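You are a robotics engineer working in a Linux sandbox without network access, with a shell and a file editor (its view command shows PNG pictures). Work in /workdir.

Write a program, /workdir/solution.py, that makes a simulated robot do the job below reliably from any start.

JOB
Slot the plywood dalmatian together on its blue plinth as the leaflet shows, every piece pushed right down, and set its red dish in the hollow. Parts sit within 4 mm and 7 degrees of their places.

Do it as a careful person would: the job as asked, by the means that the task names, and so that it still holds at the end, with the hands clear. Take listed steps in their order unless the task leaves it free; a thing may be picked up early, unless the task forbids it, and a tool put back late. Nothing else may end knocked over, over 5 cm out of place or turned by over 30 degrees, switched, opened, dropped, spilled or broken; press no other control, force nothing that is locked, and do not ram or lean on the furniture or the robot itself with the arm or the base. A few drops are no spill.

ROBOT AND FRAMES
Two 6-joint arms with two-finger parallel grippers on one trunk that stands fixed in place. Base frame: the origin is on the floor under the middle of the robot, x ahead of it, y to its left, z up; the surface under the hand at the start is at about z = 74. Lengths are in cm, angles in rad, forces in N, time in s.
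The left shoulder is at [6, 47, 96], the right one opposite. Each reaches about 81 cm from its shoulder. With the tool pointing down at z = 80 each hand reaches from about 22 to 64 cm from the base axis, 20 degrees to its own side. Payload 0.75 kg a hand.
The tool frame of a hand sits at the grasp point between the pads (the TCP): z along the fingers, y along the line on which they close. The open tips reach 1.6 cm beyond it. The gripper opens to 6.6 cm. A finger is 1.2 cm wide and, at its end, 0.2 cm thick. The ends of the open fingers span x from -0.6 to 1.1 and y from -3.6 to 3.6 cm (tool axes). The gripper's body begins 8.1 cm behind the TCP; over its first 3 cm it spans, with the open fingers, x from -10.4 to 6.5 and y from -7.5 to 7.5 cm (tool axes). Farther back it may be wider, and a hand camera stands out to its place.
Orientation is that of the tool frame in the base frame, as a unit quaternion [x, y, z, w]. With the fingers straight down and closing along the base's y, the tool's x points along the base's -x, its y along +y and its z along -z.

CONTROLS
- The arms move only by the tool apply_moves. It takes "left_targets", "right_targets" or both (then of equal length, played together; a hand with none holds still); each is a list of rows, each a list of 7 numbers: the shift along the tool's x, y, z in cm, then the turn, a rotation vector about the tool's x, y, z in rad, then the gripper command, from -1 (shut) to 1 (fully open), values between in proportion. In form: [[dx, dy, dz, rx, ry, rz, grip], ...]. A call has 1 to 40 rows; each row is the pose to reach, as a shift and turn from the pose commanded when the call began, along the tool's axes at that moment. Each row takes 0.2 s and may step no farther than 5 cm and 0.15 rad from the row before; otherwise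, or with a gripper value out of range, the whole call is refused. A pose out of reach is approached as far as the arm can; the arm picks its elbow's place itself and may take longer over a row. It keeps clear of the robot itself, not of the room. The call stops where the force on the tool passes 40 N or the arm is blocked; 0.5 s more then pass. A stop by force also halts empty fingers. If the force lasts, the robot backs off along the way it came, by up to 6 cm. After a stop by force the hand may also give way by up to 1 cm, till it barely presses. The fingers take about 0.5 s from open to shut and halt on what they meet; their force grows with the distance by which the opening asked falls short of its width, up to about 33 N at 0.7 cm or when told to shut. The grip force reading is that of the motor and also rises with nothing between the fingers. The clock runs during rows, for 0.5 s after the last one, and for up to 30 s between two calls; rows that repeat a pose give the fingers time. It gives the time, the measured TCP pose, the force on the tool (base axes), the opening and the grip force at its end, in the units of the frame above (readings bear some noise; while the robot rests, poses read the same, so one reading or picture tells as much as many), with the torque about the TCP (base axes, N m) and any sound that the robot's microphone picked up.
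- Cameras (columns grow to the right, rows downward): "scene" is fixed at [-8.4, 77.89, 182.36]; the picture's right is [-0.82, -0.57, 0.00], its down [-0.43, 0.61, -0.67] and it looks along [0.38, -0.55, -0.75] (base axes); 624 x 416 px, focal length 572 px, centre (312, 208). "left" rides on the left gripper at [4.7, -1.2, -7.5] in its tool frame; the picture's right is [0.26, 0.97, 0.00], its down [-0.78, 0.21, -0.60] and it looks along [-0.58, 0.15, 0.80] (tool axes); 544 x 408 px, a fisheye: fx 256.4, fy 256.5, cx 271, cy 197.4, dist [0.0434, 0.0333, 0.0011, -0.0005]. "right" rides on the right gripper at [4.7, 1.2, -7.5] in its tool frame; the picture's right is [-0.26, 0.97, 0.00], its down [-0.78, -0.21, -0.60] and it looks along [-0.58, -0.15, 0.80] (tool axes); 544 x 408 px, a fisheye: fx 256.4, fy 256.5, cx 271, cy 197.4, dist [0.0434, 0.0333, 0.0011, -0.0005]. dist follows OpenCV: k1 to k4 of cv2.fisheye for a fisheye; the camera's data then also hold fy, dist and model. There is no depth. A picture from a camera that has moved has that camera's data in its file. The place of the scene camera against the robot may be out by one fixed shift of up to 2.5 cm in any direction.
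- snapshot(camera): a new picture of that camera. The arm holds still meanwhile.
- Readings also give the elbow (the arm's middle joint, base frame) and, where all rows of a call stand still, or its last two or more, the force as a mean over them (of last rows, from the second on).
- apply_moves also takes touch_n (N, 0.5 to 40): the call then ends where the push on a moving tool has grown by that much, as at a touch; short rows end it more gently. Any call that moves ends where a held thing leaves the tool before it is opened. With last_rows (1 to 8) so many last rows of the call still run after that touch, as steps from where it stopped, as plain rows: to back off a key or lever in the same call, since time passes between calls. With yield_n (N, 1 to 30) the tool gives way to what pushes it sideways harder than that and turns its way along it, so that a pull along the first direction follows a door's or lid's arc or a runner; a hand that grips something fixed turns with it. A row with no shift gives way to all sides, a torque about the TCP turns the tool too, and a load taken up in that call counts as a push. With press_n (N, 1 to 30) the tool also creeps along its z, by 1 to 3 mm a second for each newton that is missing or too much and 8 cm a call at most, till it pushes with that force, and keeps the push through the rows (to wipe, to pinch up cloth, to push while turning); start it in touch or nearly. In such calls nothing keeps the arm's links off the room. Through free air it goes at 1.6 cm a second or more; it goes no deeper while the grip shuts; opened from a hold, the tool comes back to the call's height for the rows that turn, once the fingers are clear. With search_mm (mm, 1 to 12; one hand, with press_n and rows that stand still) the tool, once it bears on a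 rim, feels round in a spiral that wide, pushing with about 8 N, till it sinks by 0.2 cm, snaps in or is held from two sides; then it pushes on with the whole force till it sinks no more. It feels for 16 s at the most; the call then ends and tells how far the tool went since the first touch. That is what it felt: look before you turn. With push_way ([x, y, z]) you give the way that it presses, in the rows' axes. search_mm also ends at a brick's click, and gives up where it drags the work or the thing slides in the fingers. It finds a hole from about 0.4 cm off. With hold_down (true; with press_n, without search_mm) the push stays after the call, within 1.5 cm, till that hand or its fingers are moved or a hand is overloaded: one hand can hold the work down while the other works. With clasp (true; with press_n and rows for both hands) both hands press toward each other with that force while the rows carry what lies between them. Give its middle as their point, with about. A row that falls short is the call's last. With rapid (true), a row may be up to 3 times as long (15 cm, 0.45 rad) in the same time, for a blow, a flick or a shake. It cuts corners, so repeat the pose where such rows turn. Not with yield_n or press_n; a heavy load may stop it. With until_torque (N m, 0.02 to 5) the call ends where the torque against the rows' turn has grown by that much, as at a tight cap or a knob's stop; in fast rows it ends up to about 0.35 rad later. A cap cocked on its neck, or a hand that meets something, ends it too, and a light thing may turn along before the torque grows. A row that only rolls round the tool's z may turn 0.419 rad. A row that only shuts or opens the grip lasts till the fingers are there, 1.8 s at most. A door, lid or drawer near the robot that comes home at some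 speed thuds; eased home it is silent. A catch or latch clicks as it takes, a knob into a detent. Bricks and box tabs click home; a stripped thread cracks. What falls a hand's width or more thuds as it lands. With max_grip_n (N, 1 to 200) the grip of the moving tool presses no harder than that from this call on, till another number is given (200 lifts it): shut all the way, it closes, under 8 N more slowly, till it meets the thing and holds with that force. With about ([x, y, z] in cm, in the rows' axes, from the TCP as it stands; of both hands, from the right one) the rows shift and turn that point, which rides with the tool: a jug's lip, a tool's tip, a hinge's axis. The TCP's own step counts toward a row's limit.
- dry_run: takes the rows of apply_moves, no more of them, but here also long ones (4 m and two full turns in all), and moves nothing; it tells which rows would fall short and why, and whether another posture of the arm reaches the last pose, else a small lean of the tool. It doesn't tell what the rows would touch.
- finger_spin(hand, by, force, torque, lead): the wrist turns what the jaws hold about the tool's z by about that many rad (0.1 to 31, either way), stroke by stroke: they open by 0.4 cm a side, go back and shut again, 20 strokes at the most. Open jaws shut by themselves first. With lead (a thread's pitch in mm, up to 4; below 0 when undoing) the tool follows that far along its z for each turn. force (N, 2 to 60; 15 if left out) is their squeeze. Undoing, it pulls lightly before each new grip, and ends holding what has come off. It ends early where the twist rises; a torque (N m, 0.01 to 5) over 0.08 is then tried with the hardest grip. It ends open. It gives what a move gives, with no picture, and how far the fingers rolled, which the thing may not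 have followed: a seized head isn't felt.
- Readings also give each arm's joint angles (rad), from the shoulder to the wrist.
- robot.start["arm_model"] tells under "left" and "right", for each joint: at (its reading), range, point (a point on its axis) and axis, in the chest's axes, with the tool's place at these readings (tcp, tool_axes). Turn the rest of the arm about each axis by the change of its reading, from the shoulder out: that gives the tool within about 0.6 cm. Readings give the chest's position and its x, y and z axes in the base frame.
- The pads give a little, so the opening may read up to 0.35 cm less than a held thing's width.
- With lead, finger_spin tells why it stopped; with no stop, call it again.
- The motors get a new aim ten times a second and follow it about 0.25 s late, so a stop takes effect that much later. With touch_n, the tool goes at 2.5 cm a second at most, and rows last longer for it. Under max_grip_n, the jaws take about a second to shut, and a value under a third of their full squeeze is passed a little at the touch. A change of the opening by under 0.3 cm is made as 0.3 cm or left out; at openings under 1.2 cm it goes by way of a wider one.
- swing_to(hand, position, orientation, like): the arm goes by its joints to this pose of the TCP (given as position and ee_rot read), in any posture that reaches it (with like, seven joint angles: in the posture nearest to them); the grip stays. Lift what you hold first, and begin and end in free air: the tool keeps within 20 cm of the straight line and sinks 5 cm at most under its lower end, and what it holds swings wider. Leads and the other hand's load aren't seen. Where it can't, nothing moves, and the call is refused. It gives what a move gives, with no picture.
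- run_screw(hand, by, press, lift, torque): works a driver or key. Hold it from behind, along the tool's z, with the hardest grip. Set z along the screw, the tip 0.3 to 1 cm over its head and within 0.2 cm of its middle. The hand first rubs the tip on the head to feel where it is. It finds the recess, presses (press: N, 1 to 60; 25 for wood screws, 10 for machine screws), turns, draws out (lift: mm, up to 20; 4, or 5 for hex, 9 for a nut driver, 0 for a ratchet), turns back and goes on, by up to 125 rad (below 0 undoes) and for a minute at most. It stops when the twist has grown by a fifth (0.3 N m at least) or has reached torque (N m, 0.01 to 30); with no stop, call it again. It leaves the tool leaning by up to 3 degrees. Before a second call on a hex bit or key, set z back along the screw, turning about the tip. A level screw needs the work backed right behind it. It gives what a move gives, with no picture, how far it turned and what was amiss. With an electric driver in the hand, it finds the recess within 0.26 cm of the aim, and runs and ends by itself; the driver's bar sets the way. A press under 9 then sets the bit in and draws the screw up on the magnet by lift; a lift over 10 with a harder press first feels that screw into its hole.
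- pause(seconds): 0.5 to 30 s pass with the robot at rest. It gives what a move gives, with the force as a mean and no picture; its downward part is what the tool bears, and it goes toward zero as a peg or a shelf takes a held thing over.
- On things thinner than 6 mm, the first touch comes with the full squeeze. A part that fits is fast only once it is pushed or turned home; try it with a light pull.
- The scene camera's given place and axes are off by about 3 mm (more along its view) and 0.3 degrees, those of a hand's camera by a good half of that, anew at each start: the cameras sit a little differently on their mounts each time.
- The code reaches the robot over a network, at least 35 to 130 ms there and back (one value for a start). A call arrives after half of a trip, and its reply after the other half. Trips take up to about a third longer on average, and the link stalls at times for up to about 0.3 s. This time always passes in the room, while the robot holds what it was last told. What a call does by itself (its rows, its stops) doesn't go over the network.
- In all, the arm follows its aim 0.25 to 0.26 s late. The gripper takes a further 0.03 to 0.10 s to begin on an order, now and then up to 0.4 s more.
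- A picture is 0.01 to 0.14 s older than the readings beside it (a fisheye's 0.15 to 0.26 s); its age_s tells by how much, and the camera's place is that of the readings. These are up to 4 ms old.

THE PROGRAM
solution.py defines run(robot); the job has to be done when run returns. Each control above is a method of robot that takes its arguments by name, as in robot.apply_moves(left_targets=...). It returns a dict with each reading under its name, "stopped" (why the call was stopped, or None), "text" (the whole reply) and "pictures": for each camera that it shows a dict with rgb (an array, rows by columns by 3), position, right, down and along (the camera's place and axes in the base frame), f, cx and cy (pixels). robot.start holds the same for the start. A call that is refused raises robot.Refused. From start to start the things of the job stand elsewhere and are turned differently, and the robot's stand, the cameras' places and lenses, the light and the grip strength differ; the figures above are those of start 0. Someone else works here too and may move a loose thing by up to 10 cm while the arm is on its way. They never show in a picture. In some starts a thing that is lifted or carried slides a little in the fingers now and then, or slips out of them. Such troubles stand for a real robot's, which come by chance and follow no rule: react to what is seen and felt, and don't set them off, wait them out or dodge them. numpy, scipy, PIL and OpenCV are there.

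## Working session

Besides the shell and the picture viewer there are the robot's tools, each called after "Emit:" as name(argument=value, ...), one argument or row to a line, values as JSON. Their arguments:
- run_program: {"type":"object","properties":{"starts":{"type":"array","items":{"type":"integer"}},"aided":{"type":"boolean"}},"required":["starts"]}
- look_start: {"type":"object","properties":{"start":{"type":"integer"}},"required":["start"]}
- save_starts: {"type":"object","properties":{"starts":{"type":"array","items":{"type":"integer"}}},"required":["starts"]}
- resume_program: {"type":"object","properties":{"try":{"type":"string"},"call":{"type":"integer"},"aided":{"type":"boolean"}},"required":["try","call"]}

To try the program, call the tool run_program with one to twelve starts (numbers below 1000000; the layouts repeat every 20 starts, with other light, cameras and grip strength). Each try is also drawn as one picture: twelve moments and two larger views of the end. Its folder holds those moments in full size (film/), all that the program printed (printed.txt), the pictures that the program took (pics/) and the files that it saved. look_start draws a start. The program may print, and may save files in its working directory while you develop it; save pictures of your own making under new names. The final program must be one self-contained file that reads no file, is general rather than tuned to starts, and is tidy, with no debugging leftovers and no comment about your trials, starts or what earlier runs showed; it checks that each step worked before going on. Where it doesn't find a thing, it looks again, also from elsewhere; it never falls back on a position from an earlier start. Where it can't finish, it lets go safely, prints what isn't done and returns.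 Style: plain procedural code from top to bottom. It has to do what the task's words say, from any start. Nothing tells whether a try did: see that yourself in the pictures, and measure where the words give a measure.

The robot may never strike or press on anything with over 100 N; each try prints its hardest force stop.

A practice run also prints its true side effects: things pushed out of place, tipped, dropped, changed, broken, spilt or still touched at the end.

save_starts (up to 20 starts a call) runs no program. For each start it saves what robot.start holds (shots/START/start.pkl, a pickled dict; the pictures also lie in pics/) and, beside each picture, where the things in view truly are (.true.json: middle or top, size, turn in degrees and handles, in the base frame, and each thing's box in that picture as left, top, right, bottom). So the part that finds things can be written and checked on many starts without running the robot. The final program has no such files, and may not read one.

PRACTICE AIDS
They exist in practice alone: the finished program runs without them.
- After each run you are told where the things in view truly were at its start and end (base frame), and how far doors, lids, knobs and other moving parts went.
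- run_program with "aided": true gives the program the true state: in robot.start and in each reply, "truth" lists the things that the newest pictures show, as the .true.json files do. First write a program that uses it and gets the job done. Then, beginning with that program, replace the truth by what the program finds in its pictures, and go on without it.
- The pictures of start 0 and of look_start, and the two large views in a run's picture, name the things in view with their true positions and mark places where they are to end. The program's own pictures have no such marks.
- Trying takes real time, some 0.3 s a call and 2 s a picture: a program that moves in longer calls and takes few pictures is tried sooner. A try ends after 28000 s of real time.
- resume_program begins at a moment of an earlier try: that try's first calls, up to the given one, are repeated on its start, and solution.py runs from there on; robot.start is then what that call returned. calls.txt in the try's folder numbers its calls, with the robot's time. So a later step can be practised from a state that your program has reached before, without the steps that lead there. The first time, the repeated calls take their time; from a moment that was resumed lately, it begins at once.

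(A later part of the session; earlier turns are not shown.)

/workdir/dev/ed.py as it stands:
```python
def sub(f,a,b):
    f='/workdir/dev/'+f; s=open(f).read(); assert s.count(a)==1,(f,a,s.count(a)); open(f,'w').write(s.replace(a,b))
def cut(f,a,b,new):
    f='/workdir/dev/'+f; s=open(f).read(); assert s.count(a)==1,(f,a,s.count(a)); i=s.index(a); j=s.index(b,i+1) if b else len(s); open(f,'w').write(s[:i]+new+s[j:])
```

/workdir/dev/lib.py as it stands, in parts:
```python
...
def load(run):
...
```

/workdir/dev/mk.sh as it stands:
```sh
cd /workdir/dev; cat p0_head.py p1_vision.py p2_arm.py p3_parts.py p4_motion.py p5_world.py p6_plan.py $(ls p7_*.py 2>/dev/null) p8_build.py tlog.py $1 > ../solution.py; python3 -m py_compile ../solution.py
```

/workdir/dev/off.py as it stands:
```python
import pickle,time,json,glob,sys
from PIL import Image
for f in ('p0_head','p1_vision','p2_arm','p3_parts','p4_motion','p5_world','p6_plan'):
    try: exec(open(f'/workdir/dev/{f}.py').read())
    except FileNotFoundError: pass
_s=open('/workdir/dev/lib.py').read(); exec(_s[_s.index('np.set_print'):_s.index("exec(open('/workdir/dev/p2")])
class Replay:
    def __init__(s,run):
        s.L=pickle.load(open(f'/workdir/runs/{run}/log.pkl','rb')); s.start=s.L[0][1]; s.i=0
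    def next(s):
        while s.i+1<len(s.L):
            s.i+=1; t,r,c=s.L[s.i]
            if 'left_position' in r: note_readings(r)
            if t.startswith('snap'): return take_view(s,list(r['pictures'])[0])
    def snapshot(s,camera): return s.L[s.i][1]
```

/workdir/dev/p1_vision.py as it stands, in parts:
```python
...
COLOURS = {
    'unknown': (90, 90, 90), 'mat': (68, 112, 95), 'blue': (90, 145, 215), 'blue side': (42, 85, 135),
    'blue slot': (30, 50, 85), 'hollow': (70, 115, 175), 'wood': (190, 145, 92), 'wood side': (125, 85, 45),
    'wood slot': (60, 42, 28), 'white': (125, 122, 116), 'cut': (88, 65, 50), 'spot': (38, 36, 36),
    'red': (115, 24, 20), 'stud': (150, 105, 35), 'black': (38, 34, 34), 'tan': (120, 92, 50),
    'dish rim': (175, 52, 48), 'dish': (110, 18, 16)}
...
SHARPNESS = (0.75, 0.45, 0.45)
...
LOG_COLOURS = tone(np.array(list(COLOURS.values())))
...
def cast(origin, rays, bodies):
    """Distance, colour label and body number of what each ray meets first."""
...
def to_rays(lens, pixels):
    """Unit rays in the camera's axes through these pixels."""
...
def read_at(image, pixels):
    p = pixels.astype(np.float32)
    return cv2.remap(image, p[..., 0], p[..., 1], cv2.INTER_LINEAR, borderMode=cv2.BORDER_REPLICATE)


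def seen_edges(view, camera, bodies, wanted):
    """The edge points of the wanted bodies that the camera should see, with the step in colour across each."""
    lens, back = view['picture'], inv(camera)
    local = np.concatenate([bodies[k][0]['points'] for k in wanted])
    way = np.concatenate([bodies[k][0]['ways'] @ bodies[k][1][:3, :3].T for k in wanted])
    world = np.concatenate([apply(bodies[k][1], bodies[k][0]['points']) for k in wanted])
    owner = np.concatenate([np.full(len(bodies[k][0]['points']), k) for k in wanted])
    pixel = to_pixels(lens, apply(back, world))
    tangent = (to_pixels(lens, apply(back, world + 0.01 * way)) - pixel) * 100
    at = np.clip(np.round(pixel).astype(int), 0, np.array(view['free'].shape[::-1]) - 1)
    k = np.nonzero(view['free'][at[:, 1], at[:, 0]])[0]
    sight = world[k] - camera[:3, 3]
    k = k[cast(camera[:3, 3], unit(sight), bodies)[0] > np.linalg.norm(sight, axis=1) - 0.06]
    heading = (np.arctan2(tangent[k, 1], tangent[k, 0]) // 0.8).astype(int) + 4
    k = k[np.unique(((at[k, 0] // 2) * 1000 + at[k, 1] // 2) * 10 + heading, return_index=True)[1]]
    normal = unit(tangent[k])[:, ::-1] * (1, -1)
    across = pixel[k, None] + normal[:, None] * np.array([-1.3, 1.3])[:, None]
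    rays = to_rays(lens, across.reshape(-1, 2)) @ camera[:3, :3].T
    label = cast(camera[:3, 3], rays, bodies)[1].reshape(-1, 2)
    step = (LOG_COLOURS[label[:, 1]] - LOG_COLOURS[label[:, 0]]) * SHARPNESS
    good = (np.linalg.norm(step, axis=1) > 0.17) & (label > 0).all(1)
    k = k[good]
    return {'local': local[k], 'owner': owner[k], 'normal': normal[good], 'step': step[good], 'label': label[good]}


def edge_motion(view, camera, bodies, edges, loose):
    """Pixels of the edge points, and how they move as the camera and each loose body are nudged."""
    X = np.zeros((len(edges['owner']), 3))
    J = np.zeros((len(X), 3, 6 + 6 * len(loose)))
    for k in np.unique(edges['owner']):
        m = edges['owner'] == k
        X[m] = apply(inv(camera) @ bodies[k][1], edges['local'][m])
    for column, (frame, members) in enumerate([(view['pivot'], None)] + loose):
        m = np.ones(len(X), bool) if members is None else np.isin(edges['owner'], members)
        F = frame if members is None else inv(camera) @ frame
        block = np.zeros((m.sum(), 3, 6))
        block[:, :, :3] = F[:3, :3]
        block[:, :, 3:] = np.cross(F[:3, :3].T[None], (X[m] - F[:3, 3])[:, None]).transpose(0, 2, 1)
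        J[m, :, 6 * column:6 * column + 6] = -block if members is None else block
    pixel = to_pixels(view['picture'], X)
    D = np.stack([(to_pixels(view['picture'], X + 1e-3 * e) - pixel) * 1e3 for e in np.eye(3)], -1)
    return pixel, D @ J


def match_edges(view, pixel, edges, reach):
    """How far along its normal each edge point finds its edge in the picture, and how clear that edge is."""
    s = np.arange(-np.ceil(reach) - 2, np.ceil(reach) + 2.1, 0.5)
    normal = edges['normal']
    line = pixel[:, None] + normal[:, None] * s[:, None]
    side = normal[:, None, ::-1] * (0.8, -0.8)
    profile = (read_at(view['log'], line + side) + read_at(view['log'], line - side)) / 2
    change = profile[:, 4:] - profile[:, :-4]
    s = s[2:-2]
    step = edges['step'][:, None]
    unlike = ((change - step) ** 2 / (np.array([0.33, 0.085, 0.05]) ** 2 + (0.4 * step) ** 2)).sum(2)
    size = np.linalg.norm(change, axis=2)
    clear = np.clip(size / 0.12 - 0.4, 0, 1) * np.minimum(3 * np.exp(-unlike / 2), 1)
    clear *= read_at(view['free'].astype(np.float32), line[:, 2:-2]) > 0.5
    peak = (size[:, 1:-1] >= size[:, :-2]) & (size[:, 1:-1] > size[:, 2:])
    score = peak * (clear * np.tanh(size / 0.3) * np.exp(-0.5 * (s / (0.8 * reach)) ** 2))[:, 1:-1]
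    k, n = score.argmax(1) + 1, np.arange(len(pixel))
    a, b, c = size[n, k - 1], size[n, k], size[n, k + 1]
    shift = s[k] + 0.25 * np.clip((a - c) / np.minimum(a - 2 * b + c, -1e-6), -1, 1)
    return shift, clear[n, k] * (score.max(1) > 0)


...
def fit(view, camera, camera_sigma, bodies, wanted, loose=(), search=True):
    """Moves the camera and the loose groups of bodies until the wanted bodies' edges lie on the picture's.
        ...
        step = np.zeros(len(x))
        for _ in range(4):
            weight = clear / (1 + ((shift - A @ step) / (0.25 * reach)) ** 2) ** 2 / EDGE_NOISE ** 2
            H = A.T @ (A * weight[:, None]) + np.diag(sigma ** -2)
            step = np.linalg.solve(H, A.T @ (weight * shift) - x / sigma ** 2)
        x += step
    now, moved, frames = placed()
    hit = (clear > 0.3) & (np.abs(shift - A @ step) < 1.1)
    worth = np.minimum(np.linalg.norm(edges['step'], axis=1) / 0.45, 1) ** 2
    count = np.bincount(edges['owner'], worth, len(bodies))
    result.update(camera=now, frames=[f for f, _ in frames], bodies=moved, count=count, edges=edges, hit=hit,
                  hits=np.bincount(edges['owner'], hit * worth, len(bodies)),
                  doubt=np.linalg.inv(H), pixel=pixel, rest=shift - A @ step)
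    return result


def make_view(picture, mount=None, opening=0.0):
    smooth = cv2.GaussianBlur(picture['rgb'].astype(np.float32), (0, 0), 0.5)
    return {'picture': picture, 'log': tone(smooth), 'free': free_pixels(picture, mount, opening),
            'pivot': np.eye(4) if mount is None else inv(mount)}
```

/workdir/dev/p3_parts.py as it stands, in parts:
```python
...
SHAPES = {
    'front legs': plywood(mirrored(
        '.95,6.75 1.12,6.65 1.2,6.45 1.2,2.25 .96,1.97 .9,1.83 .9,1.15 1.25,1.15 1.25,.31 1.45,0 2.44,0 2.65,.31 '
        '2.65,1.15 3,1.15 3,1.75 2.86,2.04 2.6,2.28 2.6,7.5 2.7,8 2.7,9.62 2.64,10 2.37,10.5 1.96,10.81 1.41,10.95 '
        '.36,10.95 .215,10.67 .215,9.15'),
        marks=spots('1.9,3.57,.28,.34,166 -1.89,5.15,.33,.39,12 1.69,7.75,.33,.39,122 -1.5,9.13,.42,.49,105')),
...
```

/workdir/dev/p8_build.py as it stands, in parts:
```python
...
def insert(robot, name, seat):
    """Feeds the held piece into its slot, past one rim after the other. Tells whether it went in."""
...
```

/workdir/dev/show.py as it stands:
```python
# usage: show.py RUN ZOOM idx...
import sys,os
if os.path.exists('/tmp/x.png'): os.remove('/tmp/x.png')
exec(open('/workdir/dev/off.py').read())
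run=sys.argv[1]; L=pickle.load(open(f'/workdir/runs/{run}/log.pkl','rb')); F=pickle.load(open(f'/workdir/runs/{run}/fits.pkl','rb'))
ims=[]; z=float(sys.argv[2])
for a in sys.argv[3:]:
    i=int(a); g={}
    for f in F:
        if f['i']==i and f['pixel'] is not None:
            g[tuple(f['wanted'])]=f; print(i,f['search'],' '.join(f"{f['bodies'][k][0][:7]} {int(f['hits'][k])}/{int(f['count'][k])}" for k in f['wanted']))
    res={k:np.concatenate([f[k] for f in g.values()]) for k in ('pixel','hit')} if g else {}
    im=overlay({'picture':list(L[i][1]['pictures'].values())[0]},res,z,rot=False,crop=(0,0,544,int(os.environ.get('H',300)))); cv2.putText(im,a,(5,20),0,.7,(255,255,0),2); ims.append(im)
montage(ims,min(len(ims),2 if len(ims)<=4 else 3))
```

Emit:
run_program(
  starts=[25,23],
  aided=true,
)

```text
start 25: the program ran to its end; ended at 794 s after 411 calls; force stops 0; side effects: none; picture: runs/015_start25/film.png
truly, at the start (base frame, cm): blue dog plinth middle [43.3, 2.6, 75.4], turned 10.0 degrees; hind legs middle [51.8, 43.7, 80.7], turned -90.0 degrees; front legs middle [51.8, 35.5, 80.7], turned -90.0 degrees; rump middle [51.8, 28.3, 77.9], turned -90.0 degrees; large rib middle [44.3, 43.6, 78.2], turned -90.0 degrees; small rib middle [44.3, 35.7, 77.4], turned -90.0 degrees; large rib middle [44.3, 28.4, 78.2], turned -90.0 degrees; black ears middle [36.8, 43.7, 77.3], turned -90.0 degrees; large rib middle [36.8, 35.4, 78.2], turned -90.0 degrees; small rib middle [36.8, 28.3, 77.4], turned -90.0 degrees; backbone middle [52.5, -26.8, 78.4], turned -93.0 degrees; dog head middle [45.3, -20.2, 78.5], turned -93.0 degrees; dog tail middle [44.9, -28.6, 78.5], turned -93.0 degrees; red collar middle [44.6, -34.8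, 77.7], turned -93.0 degrees; plywood bone middle [37.8, -19.8, 76.7], turned -93.0 degrees; toy dog dish middle [38.2, -31.0, 76.4], turned -93.0 degrees
truly, at the end (base frame, cm): blue dog plinth middle [43.3, 2.6, 75.4], turned 10.0 degrees; hind legs middle [50.0, 3.8, 81.1], turned 100.0 degrees; front legs middle [37.0, 1.5, 81.1], turned -80.0 degrees; rump middle [52.2, 4.1, 85.3], turned -80.0 degrees; large rib middle [39.2, 1.9, 84.8], turned -80.0 degrees; small rib middle [45.7, 3.0, 85.2], turned 106.0 degrees; large rib middle [41.3, 2.3, 84.8], turned 99.0 degrees; black ears middle [34.3, 1.0, 94.2], turned 100.0 degrees; large rib middle [43.5, 2.6, 84.8], turned 104.0 degrees; small rib middle [47.8, 3.4, 85.2], turned 100.0 degrees; backbone middle [42.9, 2.5, 86.0], turned 10.0 degrees; dog head middle [32.8, 0.8, 92.5], turned 10.0 degrees; dog tail middle [44.4, -28.8, 78.5], turned -93.0 degrees; red collar middle [34.6, 1.1, 89.1], turned -80.0 degrees; plywood bone middle [30.5, 0.4, 93.5], turned -80.0 degrees; toy dog dish middle [32.8, -2.5, 77.4], turned 153.0 degrees

start 23: the program ran to its end; ended at 79 s after 25 calls; force stops 0; side effects: none; picture: runs/015_start23/film.png
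truly, at the start (base frame, cm): blue dog plinth middle [41.6, 0.5, 75.4], turned 2.0 degrees; hind legs middle [46.8, 38.7, 80.7], turned -90.0 degrees; front legs middle [46.8, 30.5, 80.7], turned -90.0 degrees; rump middle [46.8, 23.3, 77.9], turned -90.0 degrees; large rib middle [39.3, 38.6, 78.2], turned -90.0 degrees; small rib middle [39.3, 30.7, 77.4], turned -90.0 degrees; large rib middle [39.3, 23.4, 78.2], turned -90.0 degrees; black ears middle [31.8, 38.7, 77.3], turned -90.0 degrees; large rib middle [31.8, 30.4, 78.2], turned -90.0 degrees; small rib middle [31.8, 23.3, 77.4], turned -90.0 degrees; backbone middle [47.2, -29.6, 78.4], turned -94.0 degrees; dog head middle [40.2, -22.9, 78.5], turned -94.0 degrees; dog tail middle [39.6, -31.3, 78.5], turned -94.0 degrees; red collar middle [39.1, -37.5, 77.7], turned -94.0 degrees; plywood bone middle [32.7, -22.3, 76.7], turned -94.0 degrees; toy dog dish middle [32.8, -33.5, 76.4], turned -94.0 degrees
truly, at the end (base frame, cm): blue dog plinth middle [41.6, 0.5, 75.4], turned 2.0 degrees; hind legs middle [46.8, 38.7, 80.7], turned -90.0 degrees; front legs middle [46.8, 30.5, 80.7], turned -90.0 degrees; rump middle [46.8, 23.3, 77.9], turned -90.0 degrees; large rib middle [39.3, 38.6, 78.2], turned -90.0 degrees; small rib middle [39.3, 30.7, 77.4], turned -90.0 degrees; large rib middle [39.3, 23.4, 78.2], turned -90.0 degrees; black ears middle [31.8, 38.7, 77.3], turned -90.0 degrees; large rib middle [31.8, 30.4, 78.2], turned -90.0 degrees; small rib middle [31.8, 23.3, 77.4], turned -90.0 degrees; backbone middle [47.2, -29.6, 78.4], turned -94.0 degrees; dog head middle [40.2, -22.9, 78.5], turned -94.0 degrees; dog tail middle [39.6, -31.3, 78.5], turned -94.0 degrees; red collar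 middle [39.1, -37.5, 77.7], turned -94.0 degrees; plywood bone middle [32.7, -22.3, 76.7], turned -94.0 degrees; toy dog dish middle [32.8, -33.5, 76.4], turned -94.0 degrees
```

```bash
cd /workdir/runs; for r in 015*; do echo $r; grep -E "=====|MISS|placed|None|NOTE|Error" $r/debug.txt; done
```

```text
015_start23
===== dish (20, 17.7, array([0.02, 0.14, 2.05])) 57.30 21
rack #23 None
015_start25
===== dish (20, 15.7, array([0.02, 0.14, 2.05])) 56.60 21
placed #48 [308/367 s1 d[0.03 0.06 0.06 0.7  0.77 1.89]] [ 0.03  0.02 -0.06  0.3   0.24 -0.03]
===== front legs (25, 12.4, array([-0.59,  9.69,  0.  ])) 109.90 49
placed #69 [521/613 s3 d[0.03 0.03 0.04 0.65 0.99 0.6 ]] [ 0.01 -0.07 -0.06 -0.4  -0.41 -0.49]
===== hind legs (25, 4.8, array([0.59, 9.69, 0.  ])) 150.30 70
placed #90 [583/671 s1 d[0.04 0.04 0.04 0.74 1.34 0.6 ]] [ 0.01 -0.06 -0.04 -0.12 -0.06  0.41]
===== backbone (25, 4.2, array([-2.29,  3.59,  0.  ])) 195.80 91
placed #129 [537/614 s3 d[0.04 0.04 0.04 0.8  1.49 0.6 ]] [ 0.06  0.06 -0.01 -0.27 -0.04 -0.2 ]
===== large rib a (25, 10.5, array([-1.49,  5.69,  0.  ])) 263.10 130
placed #158 [1208/1415 s1 d[0.03 0.03 0.04 0.72 1.22 0.6 ]] [ 0.04 -0.03 -0.02 -0.17 -0.28  0.34]
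===== large rib b (25, 9.4, array([1.49, 5.69, 0.  ])) 318.50 159
placed #191 [1293/1522 s1 d[0.03 0.03 0.04 0.71 1.21 0.6 ]] [-0.02  0.02  0.07  0.06 -0.6  -0.12]
===== large rib c (25, 8.1, array([1.49, 5.69, 0.  ])) 376.40 192
placed #219 [1439/1629 s1 d[0.03 0.04 0.04 0.73 1.29 0.6 ]] [-0.05  0.01  0.01 -0.02 -0.3  -0.16]
===== small rib a (25, 7.2, array([1.39, 4.39, 0.  ])) 425.80 220
placed #245 [1349/1632 s0 d[0.04 0.04 0.04 0.78 1.35 0.6 ]] [-0.03  0.12 -0.02  0.47  6.02  0.06]
===== small rib b (25, 5.8, array([1.39, 4.39, 0.  ])) 473.90 246
  held #251 [26/47 s0 d[0.25 0.06 0.54 0.48 7.25 0.48]] 8 0.50 None
placed #271 [1435/1597 s1 d[0.04 0.04 0.04 0.8  1.49 0.6 ]] [-0.05  0.01 -0.02 -0.03 -0.71 -0.  ]
===== collar (25, 9.0, array([0.99, 4.89, 0.  ])) 522.00 272
placed #292 [1483/1693 s4 d[0.04 0.04 0.04 0.79 1.48 0.6 ]] [-0.03 -0.02 -0.11 -0.15  0.1  -0.31]
===== rump (35, 5.2, array([-1.08,  5.41,  0.  ])) 563.80 293
placed #327 [1001/1153 s3 d[0.04 0.04 0.04 0.8  1.49 0.6 ]] [ 0.06 -0.01  0.06  0.26  0.11 -0.01]
===== tail None 627.50 328
===== head (25, 7.0, array([0.01, 5.69, 0.  ])) 627.50 328
placed #357 [761/961 s3 d[0.04 0.04 0.04 0.8  1.49 0.6 ]] [ 0.03 -0.06  0.04  0.48  0.3  -0.01]
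===== bone (25, 11.7, array([2.29, 3.29, 0.  ])) 688.10 358
  held #364 [12/17 s0 d[0.2  0.06 0.49 0.49 8.99 0.5 ]] 8 0.50 None
placed #383 [1523/1766 s1 d[0.04 0.04 0.04 0.8  1.48 0.6 ]] [ 0.    0.07  0.01 -0.98  0.44 -0.33]
===== ears (25, 10.5, array([1.49, 3.89, 0.  ])) 733.30 384
placed #410 [1811/2022 s3 d[0.03 0.03 0.04 0.75 1.26 0.6 ]] [ 0.01 -0.06  0.08 -0.02 -0.05  0.25]
```

View /workdir/runs/015_start25/film.png

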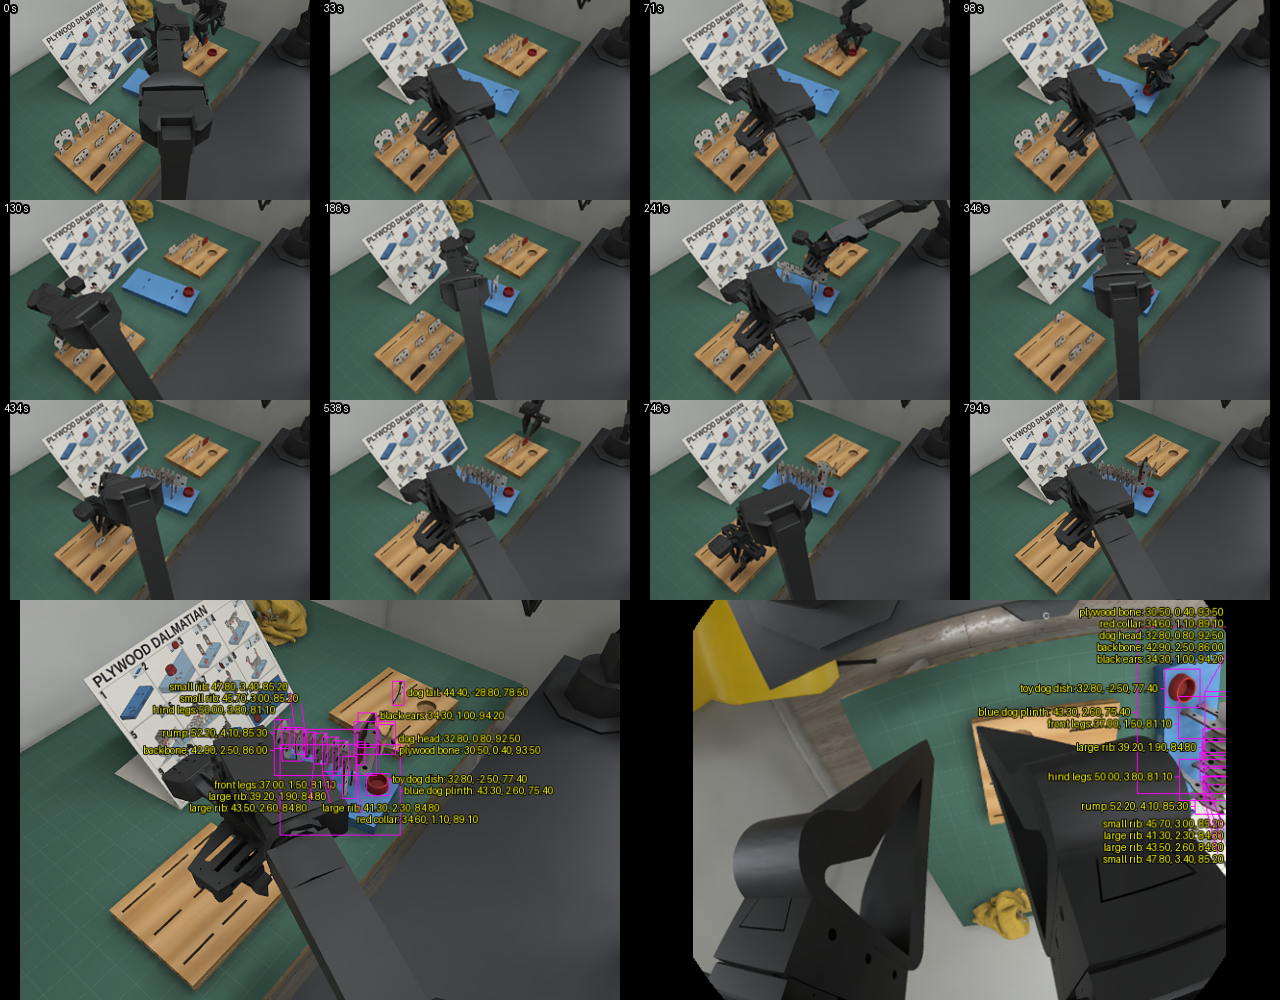

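```bash
cd /workdir; sed -n '/===== small rib a/,/===== small rib b/p;/===== rump/,$p' runs/015_start25/debug.txt; python3 dev/show.py 015_start23 3 23
```

```text
===== small rib a (25, 7.2, array([1.39, 4.39, 0.  ])) 425.80 220
rack #221 [275/290 s2 d[0.07 0.04 0.03 0.52 0.3  0.69]]
at grip [-0.08 -0.    0.05 -0.   -0.02 -0.11]
opening 0.29
  held #225 [29/50 s0 d[0.15 0.04 0.27 0.47 3.49 0.48]] 8 0.55 [-0.05  0.03  0.    0.05 -0.04 -0.79]
  held #227 [48/48 s0 d[0.06 0.02 0.1  0.38 1.28 0.46]] 1 0.99 [ 0.   -0.   -0.    0.06 -0.07 -0.  ]
  dog #227 [1369/1553 s0 d[0.04 0.04 0.04 0.79 1.37 0.6 ]] [[-0.   -0.02 -0.01]] [[0.01 0.1  4.65]] [0.82]
  held #229 [49/51 s0 d[0.06 0.02 0.1  0.37 1.28 0.46]] 1 0.96 [ 0.   -0.01  0.    0.04 -0.08 -0.02]
  dog #229 [1368/1559 s0 d[0.04 0.04 0.04 0.79 1.37 0.6 ]] [[ 0.   -0.01 -0.  ]] [[0.03 0.07 4.15]] [0.8]
settled 4.15 [[0.03 0.08 4.15]] 230
down 3.53 [[-0.06  0.11  3.53]] [-0.4, 1.0, 1.7]
down 2.92 [[-0.03 -0.1   2.96]] [1.4, -1.8, 2.5]
down 2.30 [[-0.1  -0.03  2.24]] [1.9, -2.2, 2.6]
  held #233 [37/39 s0 d[0.06 0.02 0.1  0.45 1.3  0.48]] 1 0.94 [-0.01 -0.   -0.    0.02 -0.02 -0.03]
  dog #233 [1299/1524 s0 d[0.04 0.04 0.04 0.79 1.36 0.6 ]] [[ 0.02 -0.02 -0.02]] [[-0.13 -0.05  2.22]] [0.74]
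settled 2.30 [[-0.09  0.11  2.14]] 236
down 1.53 [[-0.02  0.08  1.58]] [-3.2, 0.6, 2.7]
down 0.77 [[0.09 0.04 0.94]] [-0.1, 0.0, 1.9]
down 0.00 [[0.08 0.01 0.17]] [1.3, -1.0, 2.8]
press [[ 0.14 -0.22 -0.04]] [2.5, 0.3, 5.8]
relaxed [[-0.2   0.09  0.07]] [-5.7, 5.9, 0.6]
placed #245 [1349/1632 s0 d[0.04 0.04 0.04 0.78 1.35 0.6 ]] [-0.03  0.12 -0.02  0.47  6.02  0.06]
===== small rib b (25, 5.8, array([1.39, 4.39, 0.  ])) 473.90 246
===== rump (35, 5.2, array([-1.08,  5.41,  0.  ])) 563.80 293
rack #295 [198/209 s2 d[0.09 0.05 0.03 0.36 0.29 0.69]]
at grip [-0.01  0.    0.13 -0.1  -0.11 -0.36]
opening 0.34
  held #299 [74/84 s0 d[0.06 0.02 0.1  0.26 1.24 0.38]] 1 0.88 [ 0.02  0.02 -0.05  0.3   0.02  0.04]
  held #301 [76/80 s0 d[0.05 0.02 0.09 0.26 1.21 0.38]] 1 0.94 [ 0.02  0.    0.02 -0.06 -0.09  0.05]
  dog #301 [778/921 s1 d[0.04 0.04 0.04 0.8  1.49 0.6 ]] [[-0.01  0.   -0.03]] [[-0.29 -0.18  4.25]] [0.91]
  held #303 [81/82 s0 d[0.05 0.02 0.09 0.25 1.19 0.36]] 1 0.97 [ 0.01 -0.01  0.01 -0.07 -0.08  0.07]
  dog #303 [806/951 s2 d[0.04 0.04 0.04 0.8  1.49 0.6 ]] [[-0.03 -0.01 -0.03]] [[-0.13 -0.04  3.38]] [0.92]
settled 3.55 [[0.14 0.09 3.34]] 308
down 2.83 [[0.01 0.   2.94]] [4.9, -3.1, 0.7]
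down 2.10 [[ 0.01 -0.06  2.56]] [1.7, -0.3, 2.1]
down 1.75 [[-0.07 -0.19  2.25]] [0.7, -1.3, 2.3]
  held #311 [74/77 s0 d[0.05 0.02 0.09 0.28 1.25 0.36]] 1 0.95 [ 0.02 -0.01  0.   -0.07 -0.01  0.24]
  dog #311 [785/958 s2 d[0.04 0.04 0.04 0.8  1.49 0.6 ]] [[-0.04 -0.01 -0.01]] [[-0.09 -0.17  2.27]] [0.96]
settled 2.10 [[0.16 0.09 2.26]] 315
down 1.40 [[0.1  0.06 1.66]] [1.7, -1.0, 2.9]
down 1.05 [[0.   0.02 1.19]] [2.2, -0.9, 2.4]
down 0.70 [[-0.11  0.05  0.61]] [-6.6, 5.0, 0.4]
down 0.00 [[ 0.04 -0.08  0.35]] [0.6, -0.7, 1.9]
down -0.35 [[ 0.01 -0.04 -0.1 ]] [0.9, -0.5, 2.2]
press [[-0.05 -0.2  -0.11]] [0.6, -0.6, 4.2]
relaxed [[-0.05  0.03  0.14]] [-0.8, 0.5, 1.6]
placed #327 [1001/1153 s3 d[0.04 0.04 0.04 0.8  1.49 0.6 ]] [ 0.06 -0.01  0.06  0.26  0.11 -0.01]
===== tail None 627.50 328
===== head (25, 7.0, array([0.01, 5.69, 0.  ])) 627.50 328
rack #330 [400/518 s4 d[0.06 0.05 0.02 0.28 0.19 0.6 ]]
at grip [ 0.13  0.01  0.07 -0.23 -0.32 -0.25]
opening 0.34
  held #335 [90/130 s0 d[0.03 0.02 0.08 0.26 0.7  0.34]] 8 0.68 [-0.01  0.03 -0.02  0.17  0.23 -0.4 ]
  held #337 [113/129 s0 d[0.03 0.02 0.08 0.24 0.93 0.33]] 1 0.87 [-0.01  0.01 -0.01  0.17 -0.02 -0.41]
  dog #337 [505/630 s2 d[0.04 0.04 0.04 0.79 1.49 0.6 ]] [[ 0.07  0.01 -0.02]] [[ 0.24 -0.24  3.  ]] [0.83]
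  held #339 [111/129 s0 d[0.02 0.02 0.08 0.22 0.9  0.34]] 1 0.85 [-0.   -0.01 -0.    0.1  -0.04 -0.15]
  dog #339 [535/653 s2 d[0.04 0.03 0.04 0.79 1.48 0.6 ]] [[ 0.08  0.   -0.01]] [[ 0.28 -0.2   2.77]] [0.84]
settled 2.95 [[-0.01  0.08  3.27]] 343
down 2.33 [[-0.04  0.04  2.41]] [1.1, 4.1, 1.2]
down 1.70 [[-0.    0.03  2.  ]] [1.5, 2.8, 2.1]
down 1.35 [[-0.05 -0.01  1.65]] [0.7, 2.0, 1.6]
  held #346 [114/130 s0 d[0.02 0.02 0.08 0.2  0.78 0.34]] 1 0.86 [-0.01 -0.01  0.01 -0.02 -0.02 -0.21]
  dog #346 [495/594 s3 d[0.04 0.03 0.04 0.78 1.48 0.6 ]] [[ 0.09  0.02 -0.02]] [[ 0.05 -0.    1.65]] [0.95]
settled 1.70 [[-0.04 -0.02  1.65]] 347
down 0.85 [[ 0.18 -0.14  1.21]] [1.6, 1.9, 2.0]
down 0.50 [[ 0.15 -0.06  1.06]] [-0.4, -1.4, 1.5]
down 0.00 [[ 0.08 -0.08  0.62]] [0.8, 1.0, 1.9]
press [[ 0.13 -0.04  0.05]] [1.1, 0.5, 2.5]
relaxed [[ 0.05 -0.12  0.61]] [-2.1, -6.9, -1.1]
placed #357 [761/961 s3 d[0.04 0.04 0.04 0.8  1.49 0.6 ]] [ 0.03 -0.06  0.04  0.48  0.3  -0.01]
===== bone (25, 11.7, array([2.29, 3.29, 0.  ])) 688.10 358
rack #359 [164/187 s1 d[0.07 0.05 0.03 0.8  0.31 0.67]]
at grip [-0.04  0.06  0.05 -0.24  0.18 -0.65]
opening 0.32
  held #364 [12/17 s0 d[0.2  0.06 0.49 0.49 8.99 0.5 ]] 8 0.50 None
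  held #366 [14/17 s0 d[0.11 0.04 0.25 0.47 4.2  0.49]] 8 0.56 [-0.02  0.03  0.01 -0.    0.01 -0.08]
  dog #366 [1414/1697 s1 d[0.04 0.04 0.04 0.8  1.49 0.6 ]] [[ 0.06 -0.12 -0.02]] [[0.04 0.06 2.34]] [0.75]
  held #368 [15/17 s0 d[0.05 0.02 0.1  0.47 1.43 0.49]] 8 0.62 [ 0.03 -0.02  0.01 -0.02  0.02  0.13]
  dog #368 [1440/1683 s1 d[0.04 0.04 0.04 0.8  1.48 0.6 ]] [[ 0.06 -0.1   0.  ]] [[ 0.33 -0.15  1.39]] [0.75]
settled 1.50 [[ 0.05 -0.05  1.55]] 370
down 0.95 [[ 0.13 -0.03  1.17]] [-0.2, -0.1, 2.0]
  held #371 [15/17 s0 d[0.06 0.02 0.1  0.47 1.43 0.49]] 8 0.62 [ 0.02 -0.02  0.01 -0.03  0.01  0.11]
  dog #371 [1420/1671 s1 d[0.04 0.04 0.04 0.79 1.48 0.6 ]] [[ 0.06 -0.1  -0.  ]] [[ 0.2  -0.15  1.15]] [0.78]
settled 0.95 [[ 0.03 -0.03  0.81]] 375
down 0.47 [[ 0.11 -0.07  0.56]] [0.2, 1.4, 1.2]
down 0.00 [[ 0.14 -0.12  0.09]] [0.3, 0.4, 1.5]
press [[ 0.25 -0.05 -0.18]] [-0.4, -1.3, 4.5]
relaxed [[ 0.05  0.01 -0.01]] [-2.1, -2.1, -0.2]
placed #383 [1523/1766 s1 d[0.04 0.04 0.04 0.8  1.48 0.6 ]] [ 0.    0.07  0.01 -0.98  0.44 -0.33]
===== ears (25, 10.5, array([1.49, 3.89, 0.  ])) 733.30 384
rack #386 [190/200 s1 d[0.08 0.04 0.03 0.52 0.26 0.66]]
at grip [ 0.13  0.03 -0.11  0.33  0.39  0.05]
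opening 0.34
  held #391 [28/49 s0 d[0.15 0.04 0.25 0.44 3.82 0.48]] 8 0.54 [-0.05 -0.   -0.02 -0.02  0.04 -0.04]
  held #394 [44/49 s0 d[0.06 0.02 0.1  0.37 1.4  0.46]] 1 0.89 [-0.02  0.01  0.01  0.    0.01 -0.11]
  dog #394 [1718/1933 s2 d[0.04 0.04 0.04 0.76 1.27 0.6 ]] [[ 0.06 -0.05 -0.  ]] [[-0.17  0.32  3.65]] [0.9]
  held #396 [45/49 s0 d[0.06 0.02 0.1  0.37 1.39 0.46]] 1 0.91 [-0.01 -0.    0.    0.02  0.   -0.04]
  dog #396 [1733/1947 s3 d[0.03 0.03 0.04 0.75 1.25 0.6 ]] [[ 0.07 -0.05  0.  ]] [[-0.11 -0.09  2.88]] [0.86]
settled 3.08 [[0.01 0.04 3.05]] 399
down 2.48 [[ 0.06 -0.02  2.66]] [1.0, -0.8, 2.7]
down 1.88 [[ 0.09 -0.    2.07]] [-0.7, -1.5, 1.5]
  held #401 [44/48 s0 d[0.07 0.02 0.1  0.37 1.38 0.47]] 1 0.91 [ 0.01 -0.02  0.    0.02 -0.02  0.08]
  dog #401 [1712/1942 s2 d[0.03 0.03 0.04 0.75 1.23 0.6 ]] [[ 0.08 -0.01  0.01]] [[ 0.15 -0.07  2.06]] [0.85]
settled 1.88 [[ 0.07 -0.06  2.06]] 402
down 1.25 [[0.07 0.   1.39]] [0.1, -1.7, 2.7]
down 0.63 [[0.1  0.06 0.57]] [0.7, -1.9, 1.1]
down 0.00 [[0.19 0.07 0.14]] [-0.1, -1.5, 2.4]
press [[ 0.03 -0.18 -0.19]] [-0.6, 1.8, 4.7]
relaxed [[-0.16 -0.02  0.07]] [-1.7, 1.0, -3.1]
placed #410 [1811/2022 s3 d[0.03 0.03 0.04 0.75 1.26 0.6 ]] [ 0.01 -0.06  0.08 -0.02 -0.05  0.25]
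23 True rack 76/77 backbon 0/0 head 8/61 tail 49/90 collar 0/0 bone 5/10 dish 41/96
```

View /tmp/x.png

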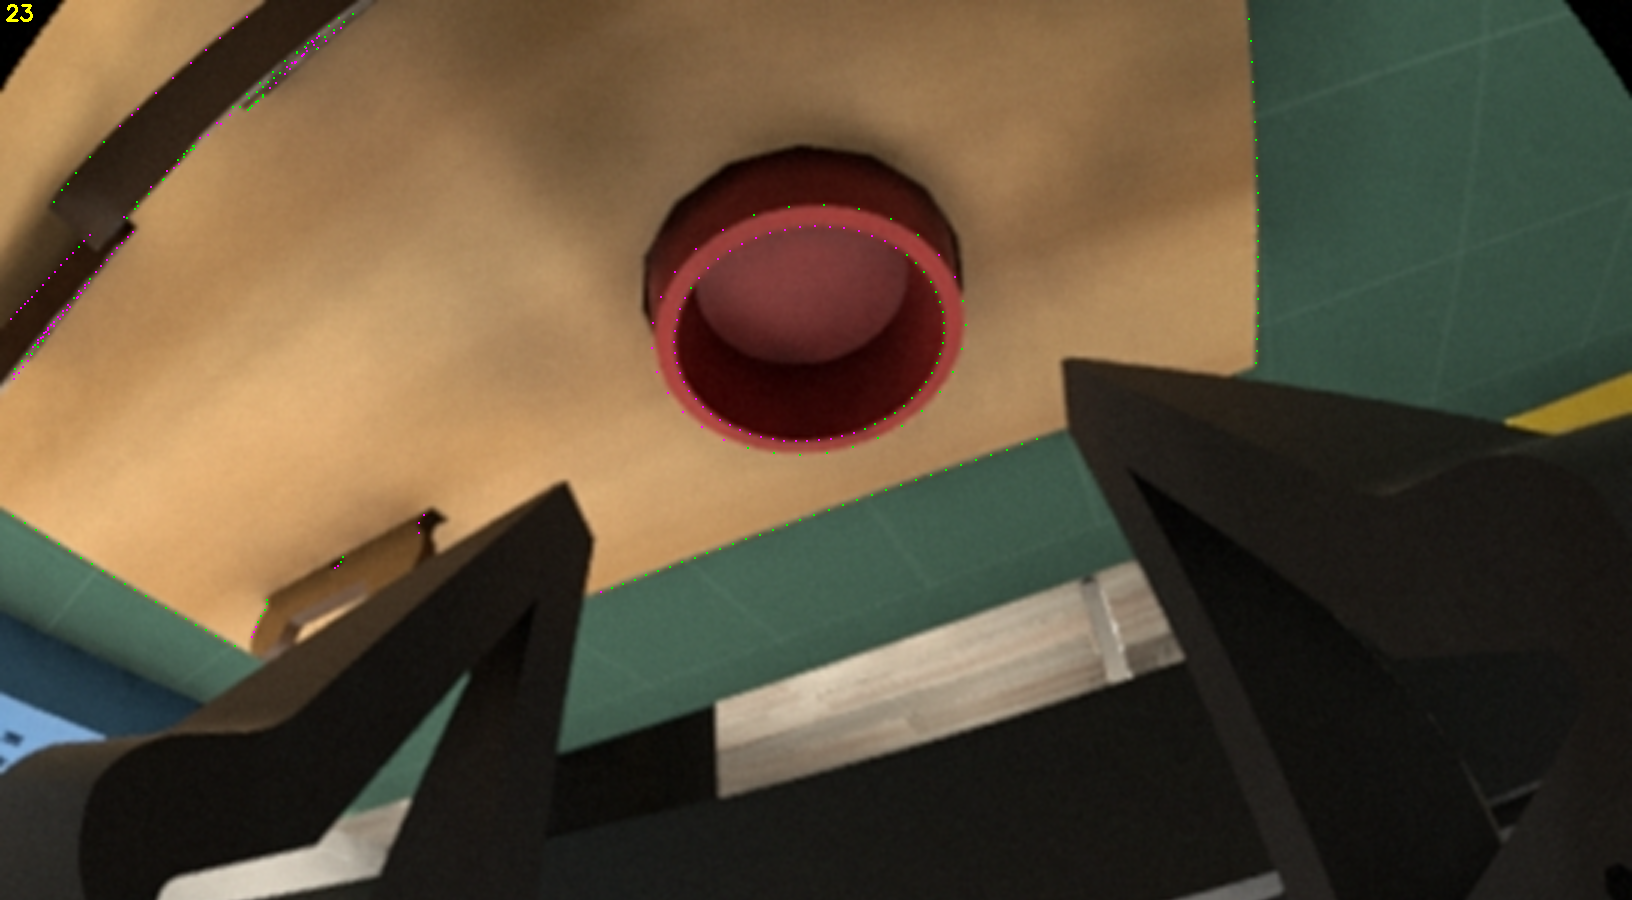

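```bash
cd /workdir/dev; cat > refit.py <<'E'
# usage: refit.py RUN... : runs the recorded fits again with the present code
exec(open('/workdir/dev/off.py').read())
import collections
names=list(COLOURS)
def fits(run):
    L=pickle.load(open(f'/workdir/runs/{run}/log.pkl','rb')); F=pickle.load(open(f'/workdir/runs/{run}/fits.pkl','rb')); seen=set()
    for f in F:
        key=(f['i'],tuple(f['wanted']))
        if key in seen or f['pixel'] is None: continue
        seen.add(key)
        v=make_view(list(L[f['i']][1]['pictures'].values())[0],f['mount'],f['opening']); v['pivot']=f['pivot']
        yield f,v
def again(f,v): return fit(v,f['camera'],f['sigma'],[(SHAPES[n],T) for n,T in f['bodies']],f['wanted'],f['loose'],f['search'])
if __name__=='__main__':
  D=collections.defaultdict(list); S=collections.defaultdict(list)
  for run in sys.argv[1:]:
    for f,v in fits(run):
        r=again(f,v)
        if 'edges' not in r: continue
        w=f['wanted']; sh=r['hits'][w].sum()/r['count'][w].sum(); S[f['bodies'][w[0]][0]].append((round(float(sh),2),int(r['count'][w].sum()),run[4:],f['i']))
        if sh<.5: continue
        e=r['edges']; ch=read_at(v['log'],(r['pixel'][:,None]+e['normal'][:,None]*np.array([-1,1])[:,None]))
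        for l,h,c,wo in zip(e['label'],r['hit'],ch,e['worth']):
            if l[0]>l[1]: l=l[::-1]; c=c[::-1]
            D[(l[0],l[1])].append((wo,h,*(c[1]-c[0])))
  for k,x in sorted(D.items(),key=lambda i:-len(i[1]))[:40]:
    x=np.array(x); print(f'{names[k[0]]:10s}{names[k[1]]:10s}{len(x):6d}',round(x[:,0].mean(),2),round(np.average(x[:,1],weights=x[:,0]),2),'exp',(LOG_COLOURS[k[1]]-LOG_COLOURS[k[0]])*SHARPNESS,'obs',np.median(x[:,2:],0),'sd',x[:,2:].std(0))
  for k,x in S.items(): print(k,len(x),np.median([a[0] for a in x]),sorted(x)[:4])
E
cat > /tmp/e.py <<'E'
import sys; sys.path.insert(0,'/workdir/dev')
from ed import *
cut('p1_vision.py',"    across = pixel[k, None]","def edge_motion","""    across = pixel[k, None] + normal[:, None] * np.array([-1.3, 1.3, -2.8, 2.8])[:, None]
    rays = to_rays(lens, across.reshape(-1, 2)) @ camera[:3, :3].T
    label = cast(camera[:3, 3], rays, bodies)[1].reshape(-1, 4)
    sides = LOG_COLOURS[label[:, :2]]
    step = (sides[:, 1] - sides[:, 0]) * SHARPNESS
    size = np.linalg.norm(step, axis=1)
    scatter = np.array([0.33, 0.085, 0.05]) ** 2 + (0.4 * step) ** 2 + (np.abs(sides).max(1) * (0, 0.13, 0.13)) ** 2
    worth = np.minimum(size / 0.45, 1) ** 2 * 0.4 ** (label[:, :2] != label[:, 2:]).sum(1)
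    edges = {'local': local[k], 'owner': owner[k], 'normal': normal, 'step': step, 'scatter': scatter,
             'worth': worth, 'label': label[:, :2]}
    return {key: values[(size > 0.17) & (label > 0).all(1)] for key, values in edges.items()}


""")
cut('p1_vision.py',"    step = edges['step'][:, None]\n","    size = np.linalg.norm(change","""    unlike = ((change - edges['step'][:, None]) ** 2 / edges['scatter'][:, None]).sum(2)
""")
cut('p1_vision.py',"    worth = np.minimum(np.linalg.norm(edges['step']","    result.update","""    count = np.bincount(edges['owner'], edges['worth'], len(bodies))
""")
sub('p1_vision.py',"hit * worth","hit * edges['worth']")
E
python3 /tmp/e.py; time python3 refit.py 015_start25 015_start23
```

```text
white     cut        28629 0.86 0.89 exp [-0.46  0.17  0.02] obs [-0.43  0.16  0.01] sd [0.34 0.1  0.02]
white     spot       14500 0.88 0.97 exp [-0.84 -0.01  0.01] obs [-0.82 -0.02  0.  ] sd [0.26 0.05 0.01]
blue      white       8024 0.76 0.95 exp [-0.13  0.38  0.01] obs [-0.08  0.29  0.02] sd [0.24 0.06 0.01]
mat       cut         6606 0.76 0.76 exp [-0.23  0.32  0.16] obs [-0.28  0.25  0.11] sd [0.36 0.14 0.05]
mat       blue        5600 0.99 0.95 exp [ 0.36 -0.23  0.13] obs [ 0.42 -0.17  0.1 ] sd [0.12 0.05 0.03]
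mat       white       5551 0.43 0.75 exp [0.23 0.15 0.14] obs [0.18 0.12 0.11] sd [0.27 0.1  0.05]
blue      cut         5331 0.89 0.96 exp [-0.59  0.55  0.03] obs [-0.64  0.34  0.04] sd [0.21 0.1  0.02]
wood      cut         4104 0.86 0.81 exp [-0.56 -0.09  0.05] obs [-0.49  0.01  0.02] sd [0.26 0.09 0.02]
mat       wood        2740 0.98 0.97 exp [0.33 0.41 0.11] obs [0.43 0.36 0.1 ] sd [0.13 0.05 0.02]
wood      white       2469 0.34 0.77 exp [-0.1  -0.26  0.03] obs [ 0.1  -0.17  0.02] sd [0.33 0.08 0.02]
blue      blue side   1970 0.85 0.98 exp [-0.45 -0.06 -0.02] obs [-0.6  -0.01 -0.03] sd [0.17 0.08 0.02]
mat       blue side   1966 0.45 0.68 exp [-0.08 -0.29  0.11] obs [ 0.08 -0.2   0.06] sd [0.14 0.05 0.02]
blue      blue slot   1837 0.79 0.85 exp [-0.76  0.02  0.03] obs [-0.39 -0.04  0.  ] sd [0.25 0.16 0.02]
dish rim  dish        1791 0.85 0.88 exp [-0.5   0.09  0.05] obs [-0.55  0.12  0.07] sd [0.26 0.16 0.08]
cut       spot        1225 0.66 0.8 exp [-0.38 -0.18 -0.  ] obs [-0.38 -0.16 -0.01] sd [0.45 0.08 0.02]
blue      hollow      1214 0.12 0.56 exp [-0.18 -0.    0.  ] obs [-0.64  0.35  0.18] sd [0.29 0.29 0.13]
wood      wood side    767 0.8 0.95 exp [-0.43  0.07 -0.  ] obs [-0.52  0.04 -0.02] sd [0.15 0.08 0.01]
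mat       wood side    761 0.87 0.93 exp [-0.09  0.49  0.1 ] obs [0.13 0.35 0.07] sd [0.16 0.05 0.01]
cut       red          685 0.83 0.67 exp [-0.29  0.35  0.25] obs [0.09 0.18 0.18] sd [0.26 0.13 0.08]
white     red          498 0.88 0.96 exp [-0.75  0.51  0.27] obs [-0.5   0.39  0.21] sd [0.17 0.14 0.06]
cut       tan          452 0.19 0.69 exp [ 0.17  0.12 -0.08] obs [ 0.11  0.01 -0.04] sd [0.33 0.1  0.02]
white     dish         427 0.97 1.0 exp [-0.83  0.54  0.31] obs [-0.53  0.39  0.23] sd [0.27 0.09 0.04]
wood side cut          376 0.23 0.75 exp [-0.13 -0.17  0.05] obs [ 0.15 -0.07  0.06] sd [0.24 0.1  0.02]
cut       black        372 0.78 0.84 exp [-0.4  -0.16  0.01] obs [-0.28 -0.08 -0.01] sd [0.31 0.1  0.02]
wood side white        357 0.88 0.94 exp [ 0.32 -0.33  0.03] obs [ 0.25 -0.22  0.04] sd [0.17 0.09 0.02]
blue      dish rim     332 0.95 0.82 exp [-0.46  0.83  0.26] obs [-0.16  0.65  0.25] sd [0.13 0.08 0.04]
red       stud         247 0.71 0.94 exp [ 0.48 -0.03 -0.4 ] obs [ 0.25 -0.13 -0.23] sd [0.11 0.06 0.11]
wood      spot         241 0.61 0.74 exp [-0.94 -0.28  0.05] obs [-0.36 -0.1   0.02] sd [0.35 0.07 0.01]
blue slot cut          217 0.45 0.48 exp [ 0.17  0.53 -0.01] obs [-0.02  0.21  0.01] sd [0.32 0.1  0.02]
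blue slot white        192 0.59 0.75 exp [ 0.63  0.36 -0.03] obs [0.31 0.27 0.01] sd [0.28 0.13 0.01]
mat       tan          165 0.88 0.97 exp [-0.06  0.44  0.08] obs [-0.06  0.29  0.08] sd [0.2  0.03 0.02]
wood      dish rim     157 0.56 0.52 exp [-0.43  0.19  0.29] obs [-0.28  0.18  0.22] sd [0.21 0.07 0.03]
cut       dish         149 0.94 0.86 exp [-0.38  0.37  0.29] obs [-0.02  0.13  0.23] sd [0.22 0.1  0.05]
wood      black        141 0.84 0.63 exp [-0.96 -0.26  0.06] obs [-0.73 -0.03  0.02] sd [0.43 0.09 0.02]
blue      spot         122 0.4 0.88 exp [-0.97  0.37  0.02] obs [-0.32  0.26  0.01] sd [0.21 0.04 0.01]
mat       spot         121 0.65 0.37 exp [-0.61  0.14  0.15] obs [-0.16  0.11  0.1 ] sd [0.21 0.04 0.03]
mat       red          113 0.89 0.87 exp [-0.52  0.66  0.41] obs [-0.32  0.52  0.33] sd [0.22 0.1  0.08]
blue      red          111 0.97 0.85 exp [-0.88  0.89  0.28] obs [-0.66  0.68  0.28] sd [0.14 0.11 0.06]
wood      tan           99 0.65 0.61 exp [-0.39  0.02 -0.03] obs [-0.24  0.01 -0.01] sd [0.35 0.12 0.02]
wood      red           85 0.85 0.92 exp [-0.85  0.25  0.3 ] obs [-0.55  0.27  0.17] sd [0.2  0.1  0.05]
rack 32 0.86 [(0.18, 145, 'start23', 8), (0.19, 112, 'start25', 8), (0.28, 807, 'start25', 4), (0.36, 672, 'start23', 13)]
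plinth 70 0.905 [(0.8, 210, 'start25', 35), (0.81, 350, 'start23', 15), (0.82, 327, 'start23', 8), (0.83, 120, 'start23', 13)]
dish 3 0.64 [(0.46, 89, 'start25', 31), (0.64, 85, 'start25', 35), (0.66, 85, 'start25', 33)]
front legs 3 0.9 [(0.78, 170, 'start25', 58), (0.9, 194, 'start25', 60), (0.92, 200, 'start25', 62)]
hind legs 3 0.93 [(0.9, 191, 'start25', 79), (0.93, 185, 'start25', 81), (0.95, 176, 'start25', 76)]
backbone 11 0.89 [(0.82, 107, 'start25', 111), (0.83, 114, 'start25', 99), (0.86, 98, 'start25', 113), (0.87, 99, 'start25', 114)]
large rib 15 0.95 [(0.75, 66, 'start25', 197), (0.77, 63, 'start25', 137), (0.8, 59, 'start25', 166), (0.82, 59, 'start25', 139)]
small rib 8 0.9450000000000001 [(0.64, 35, 'start25', 225), (0.69, 31, 'start25', 251), (0.79, 26, 'start25', 254), (0.93, 28, 'start25', 233)]
collar 4 0.69 [(0.63, 59, 'start25', 282), (0.68, 64, 'start25', 278), (0.7, 61, 'start25', 285), (0.74, 61, 'start25', 280)]
rump 4 0.965 [(0.95, 70, 'start25', 299), (0.96, 66, 'start25', 311), (0.97, 68, 'start25', 301), (0.98, 69, 'start25', 303)]
head 4 0.895 [(0.78, 103, 'start25', 335), (0.89, 101, 'start25', 346), (0.9, 97, 'start25', 339), (0.91, 100, 'start25', 337)]
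bone 4 0.89 [(0.73, 14, 'start25', 364), (0.88, 13, 'start25', 366), (0.9, 14, 'start25', 371), (0.91, 14, 'start25', 368)]
ears 4 0.94 [(0.84, 46, 'start25', 391), (0.93, 44, 'start25', 394), (0.95, 44, 'start25', 396), (0.95, 45, 'start25', 401)]
real	0m15.885s
user	0m25.063s
sys	0m0.283s
```

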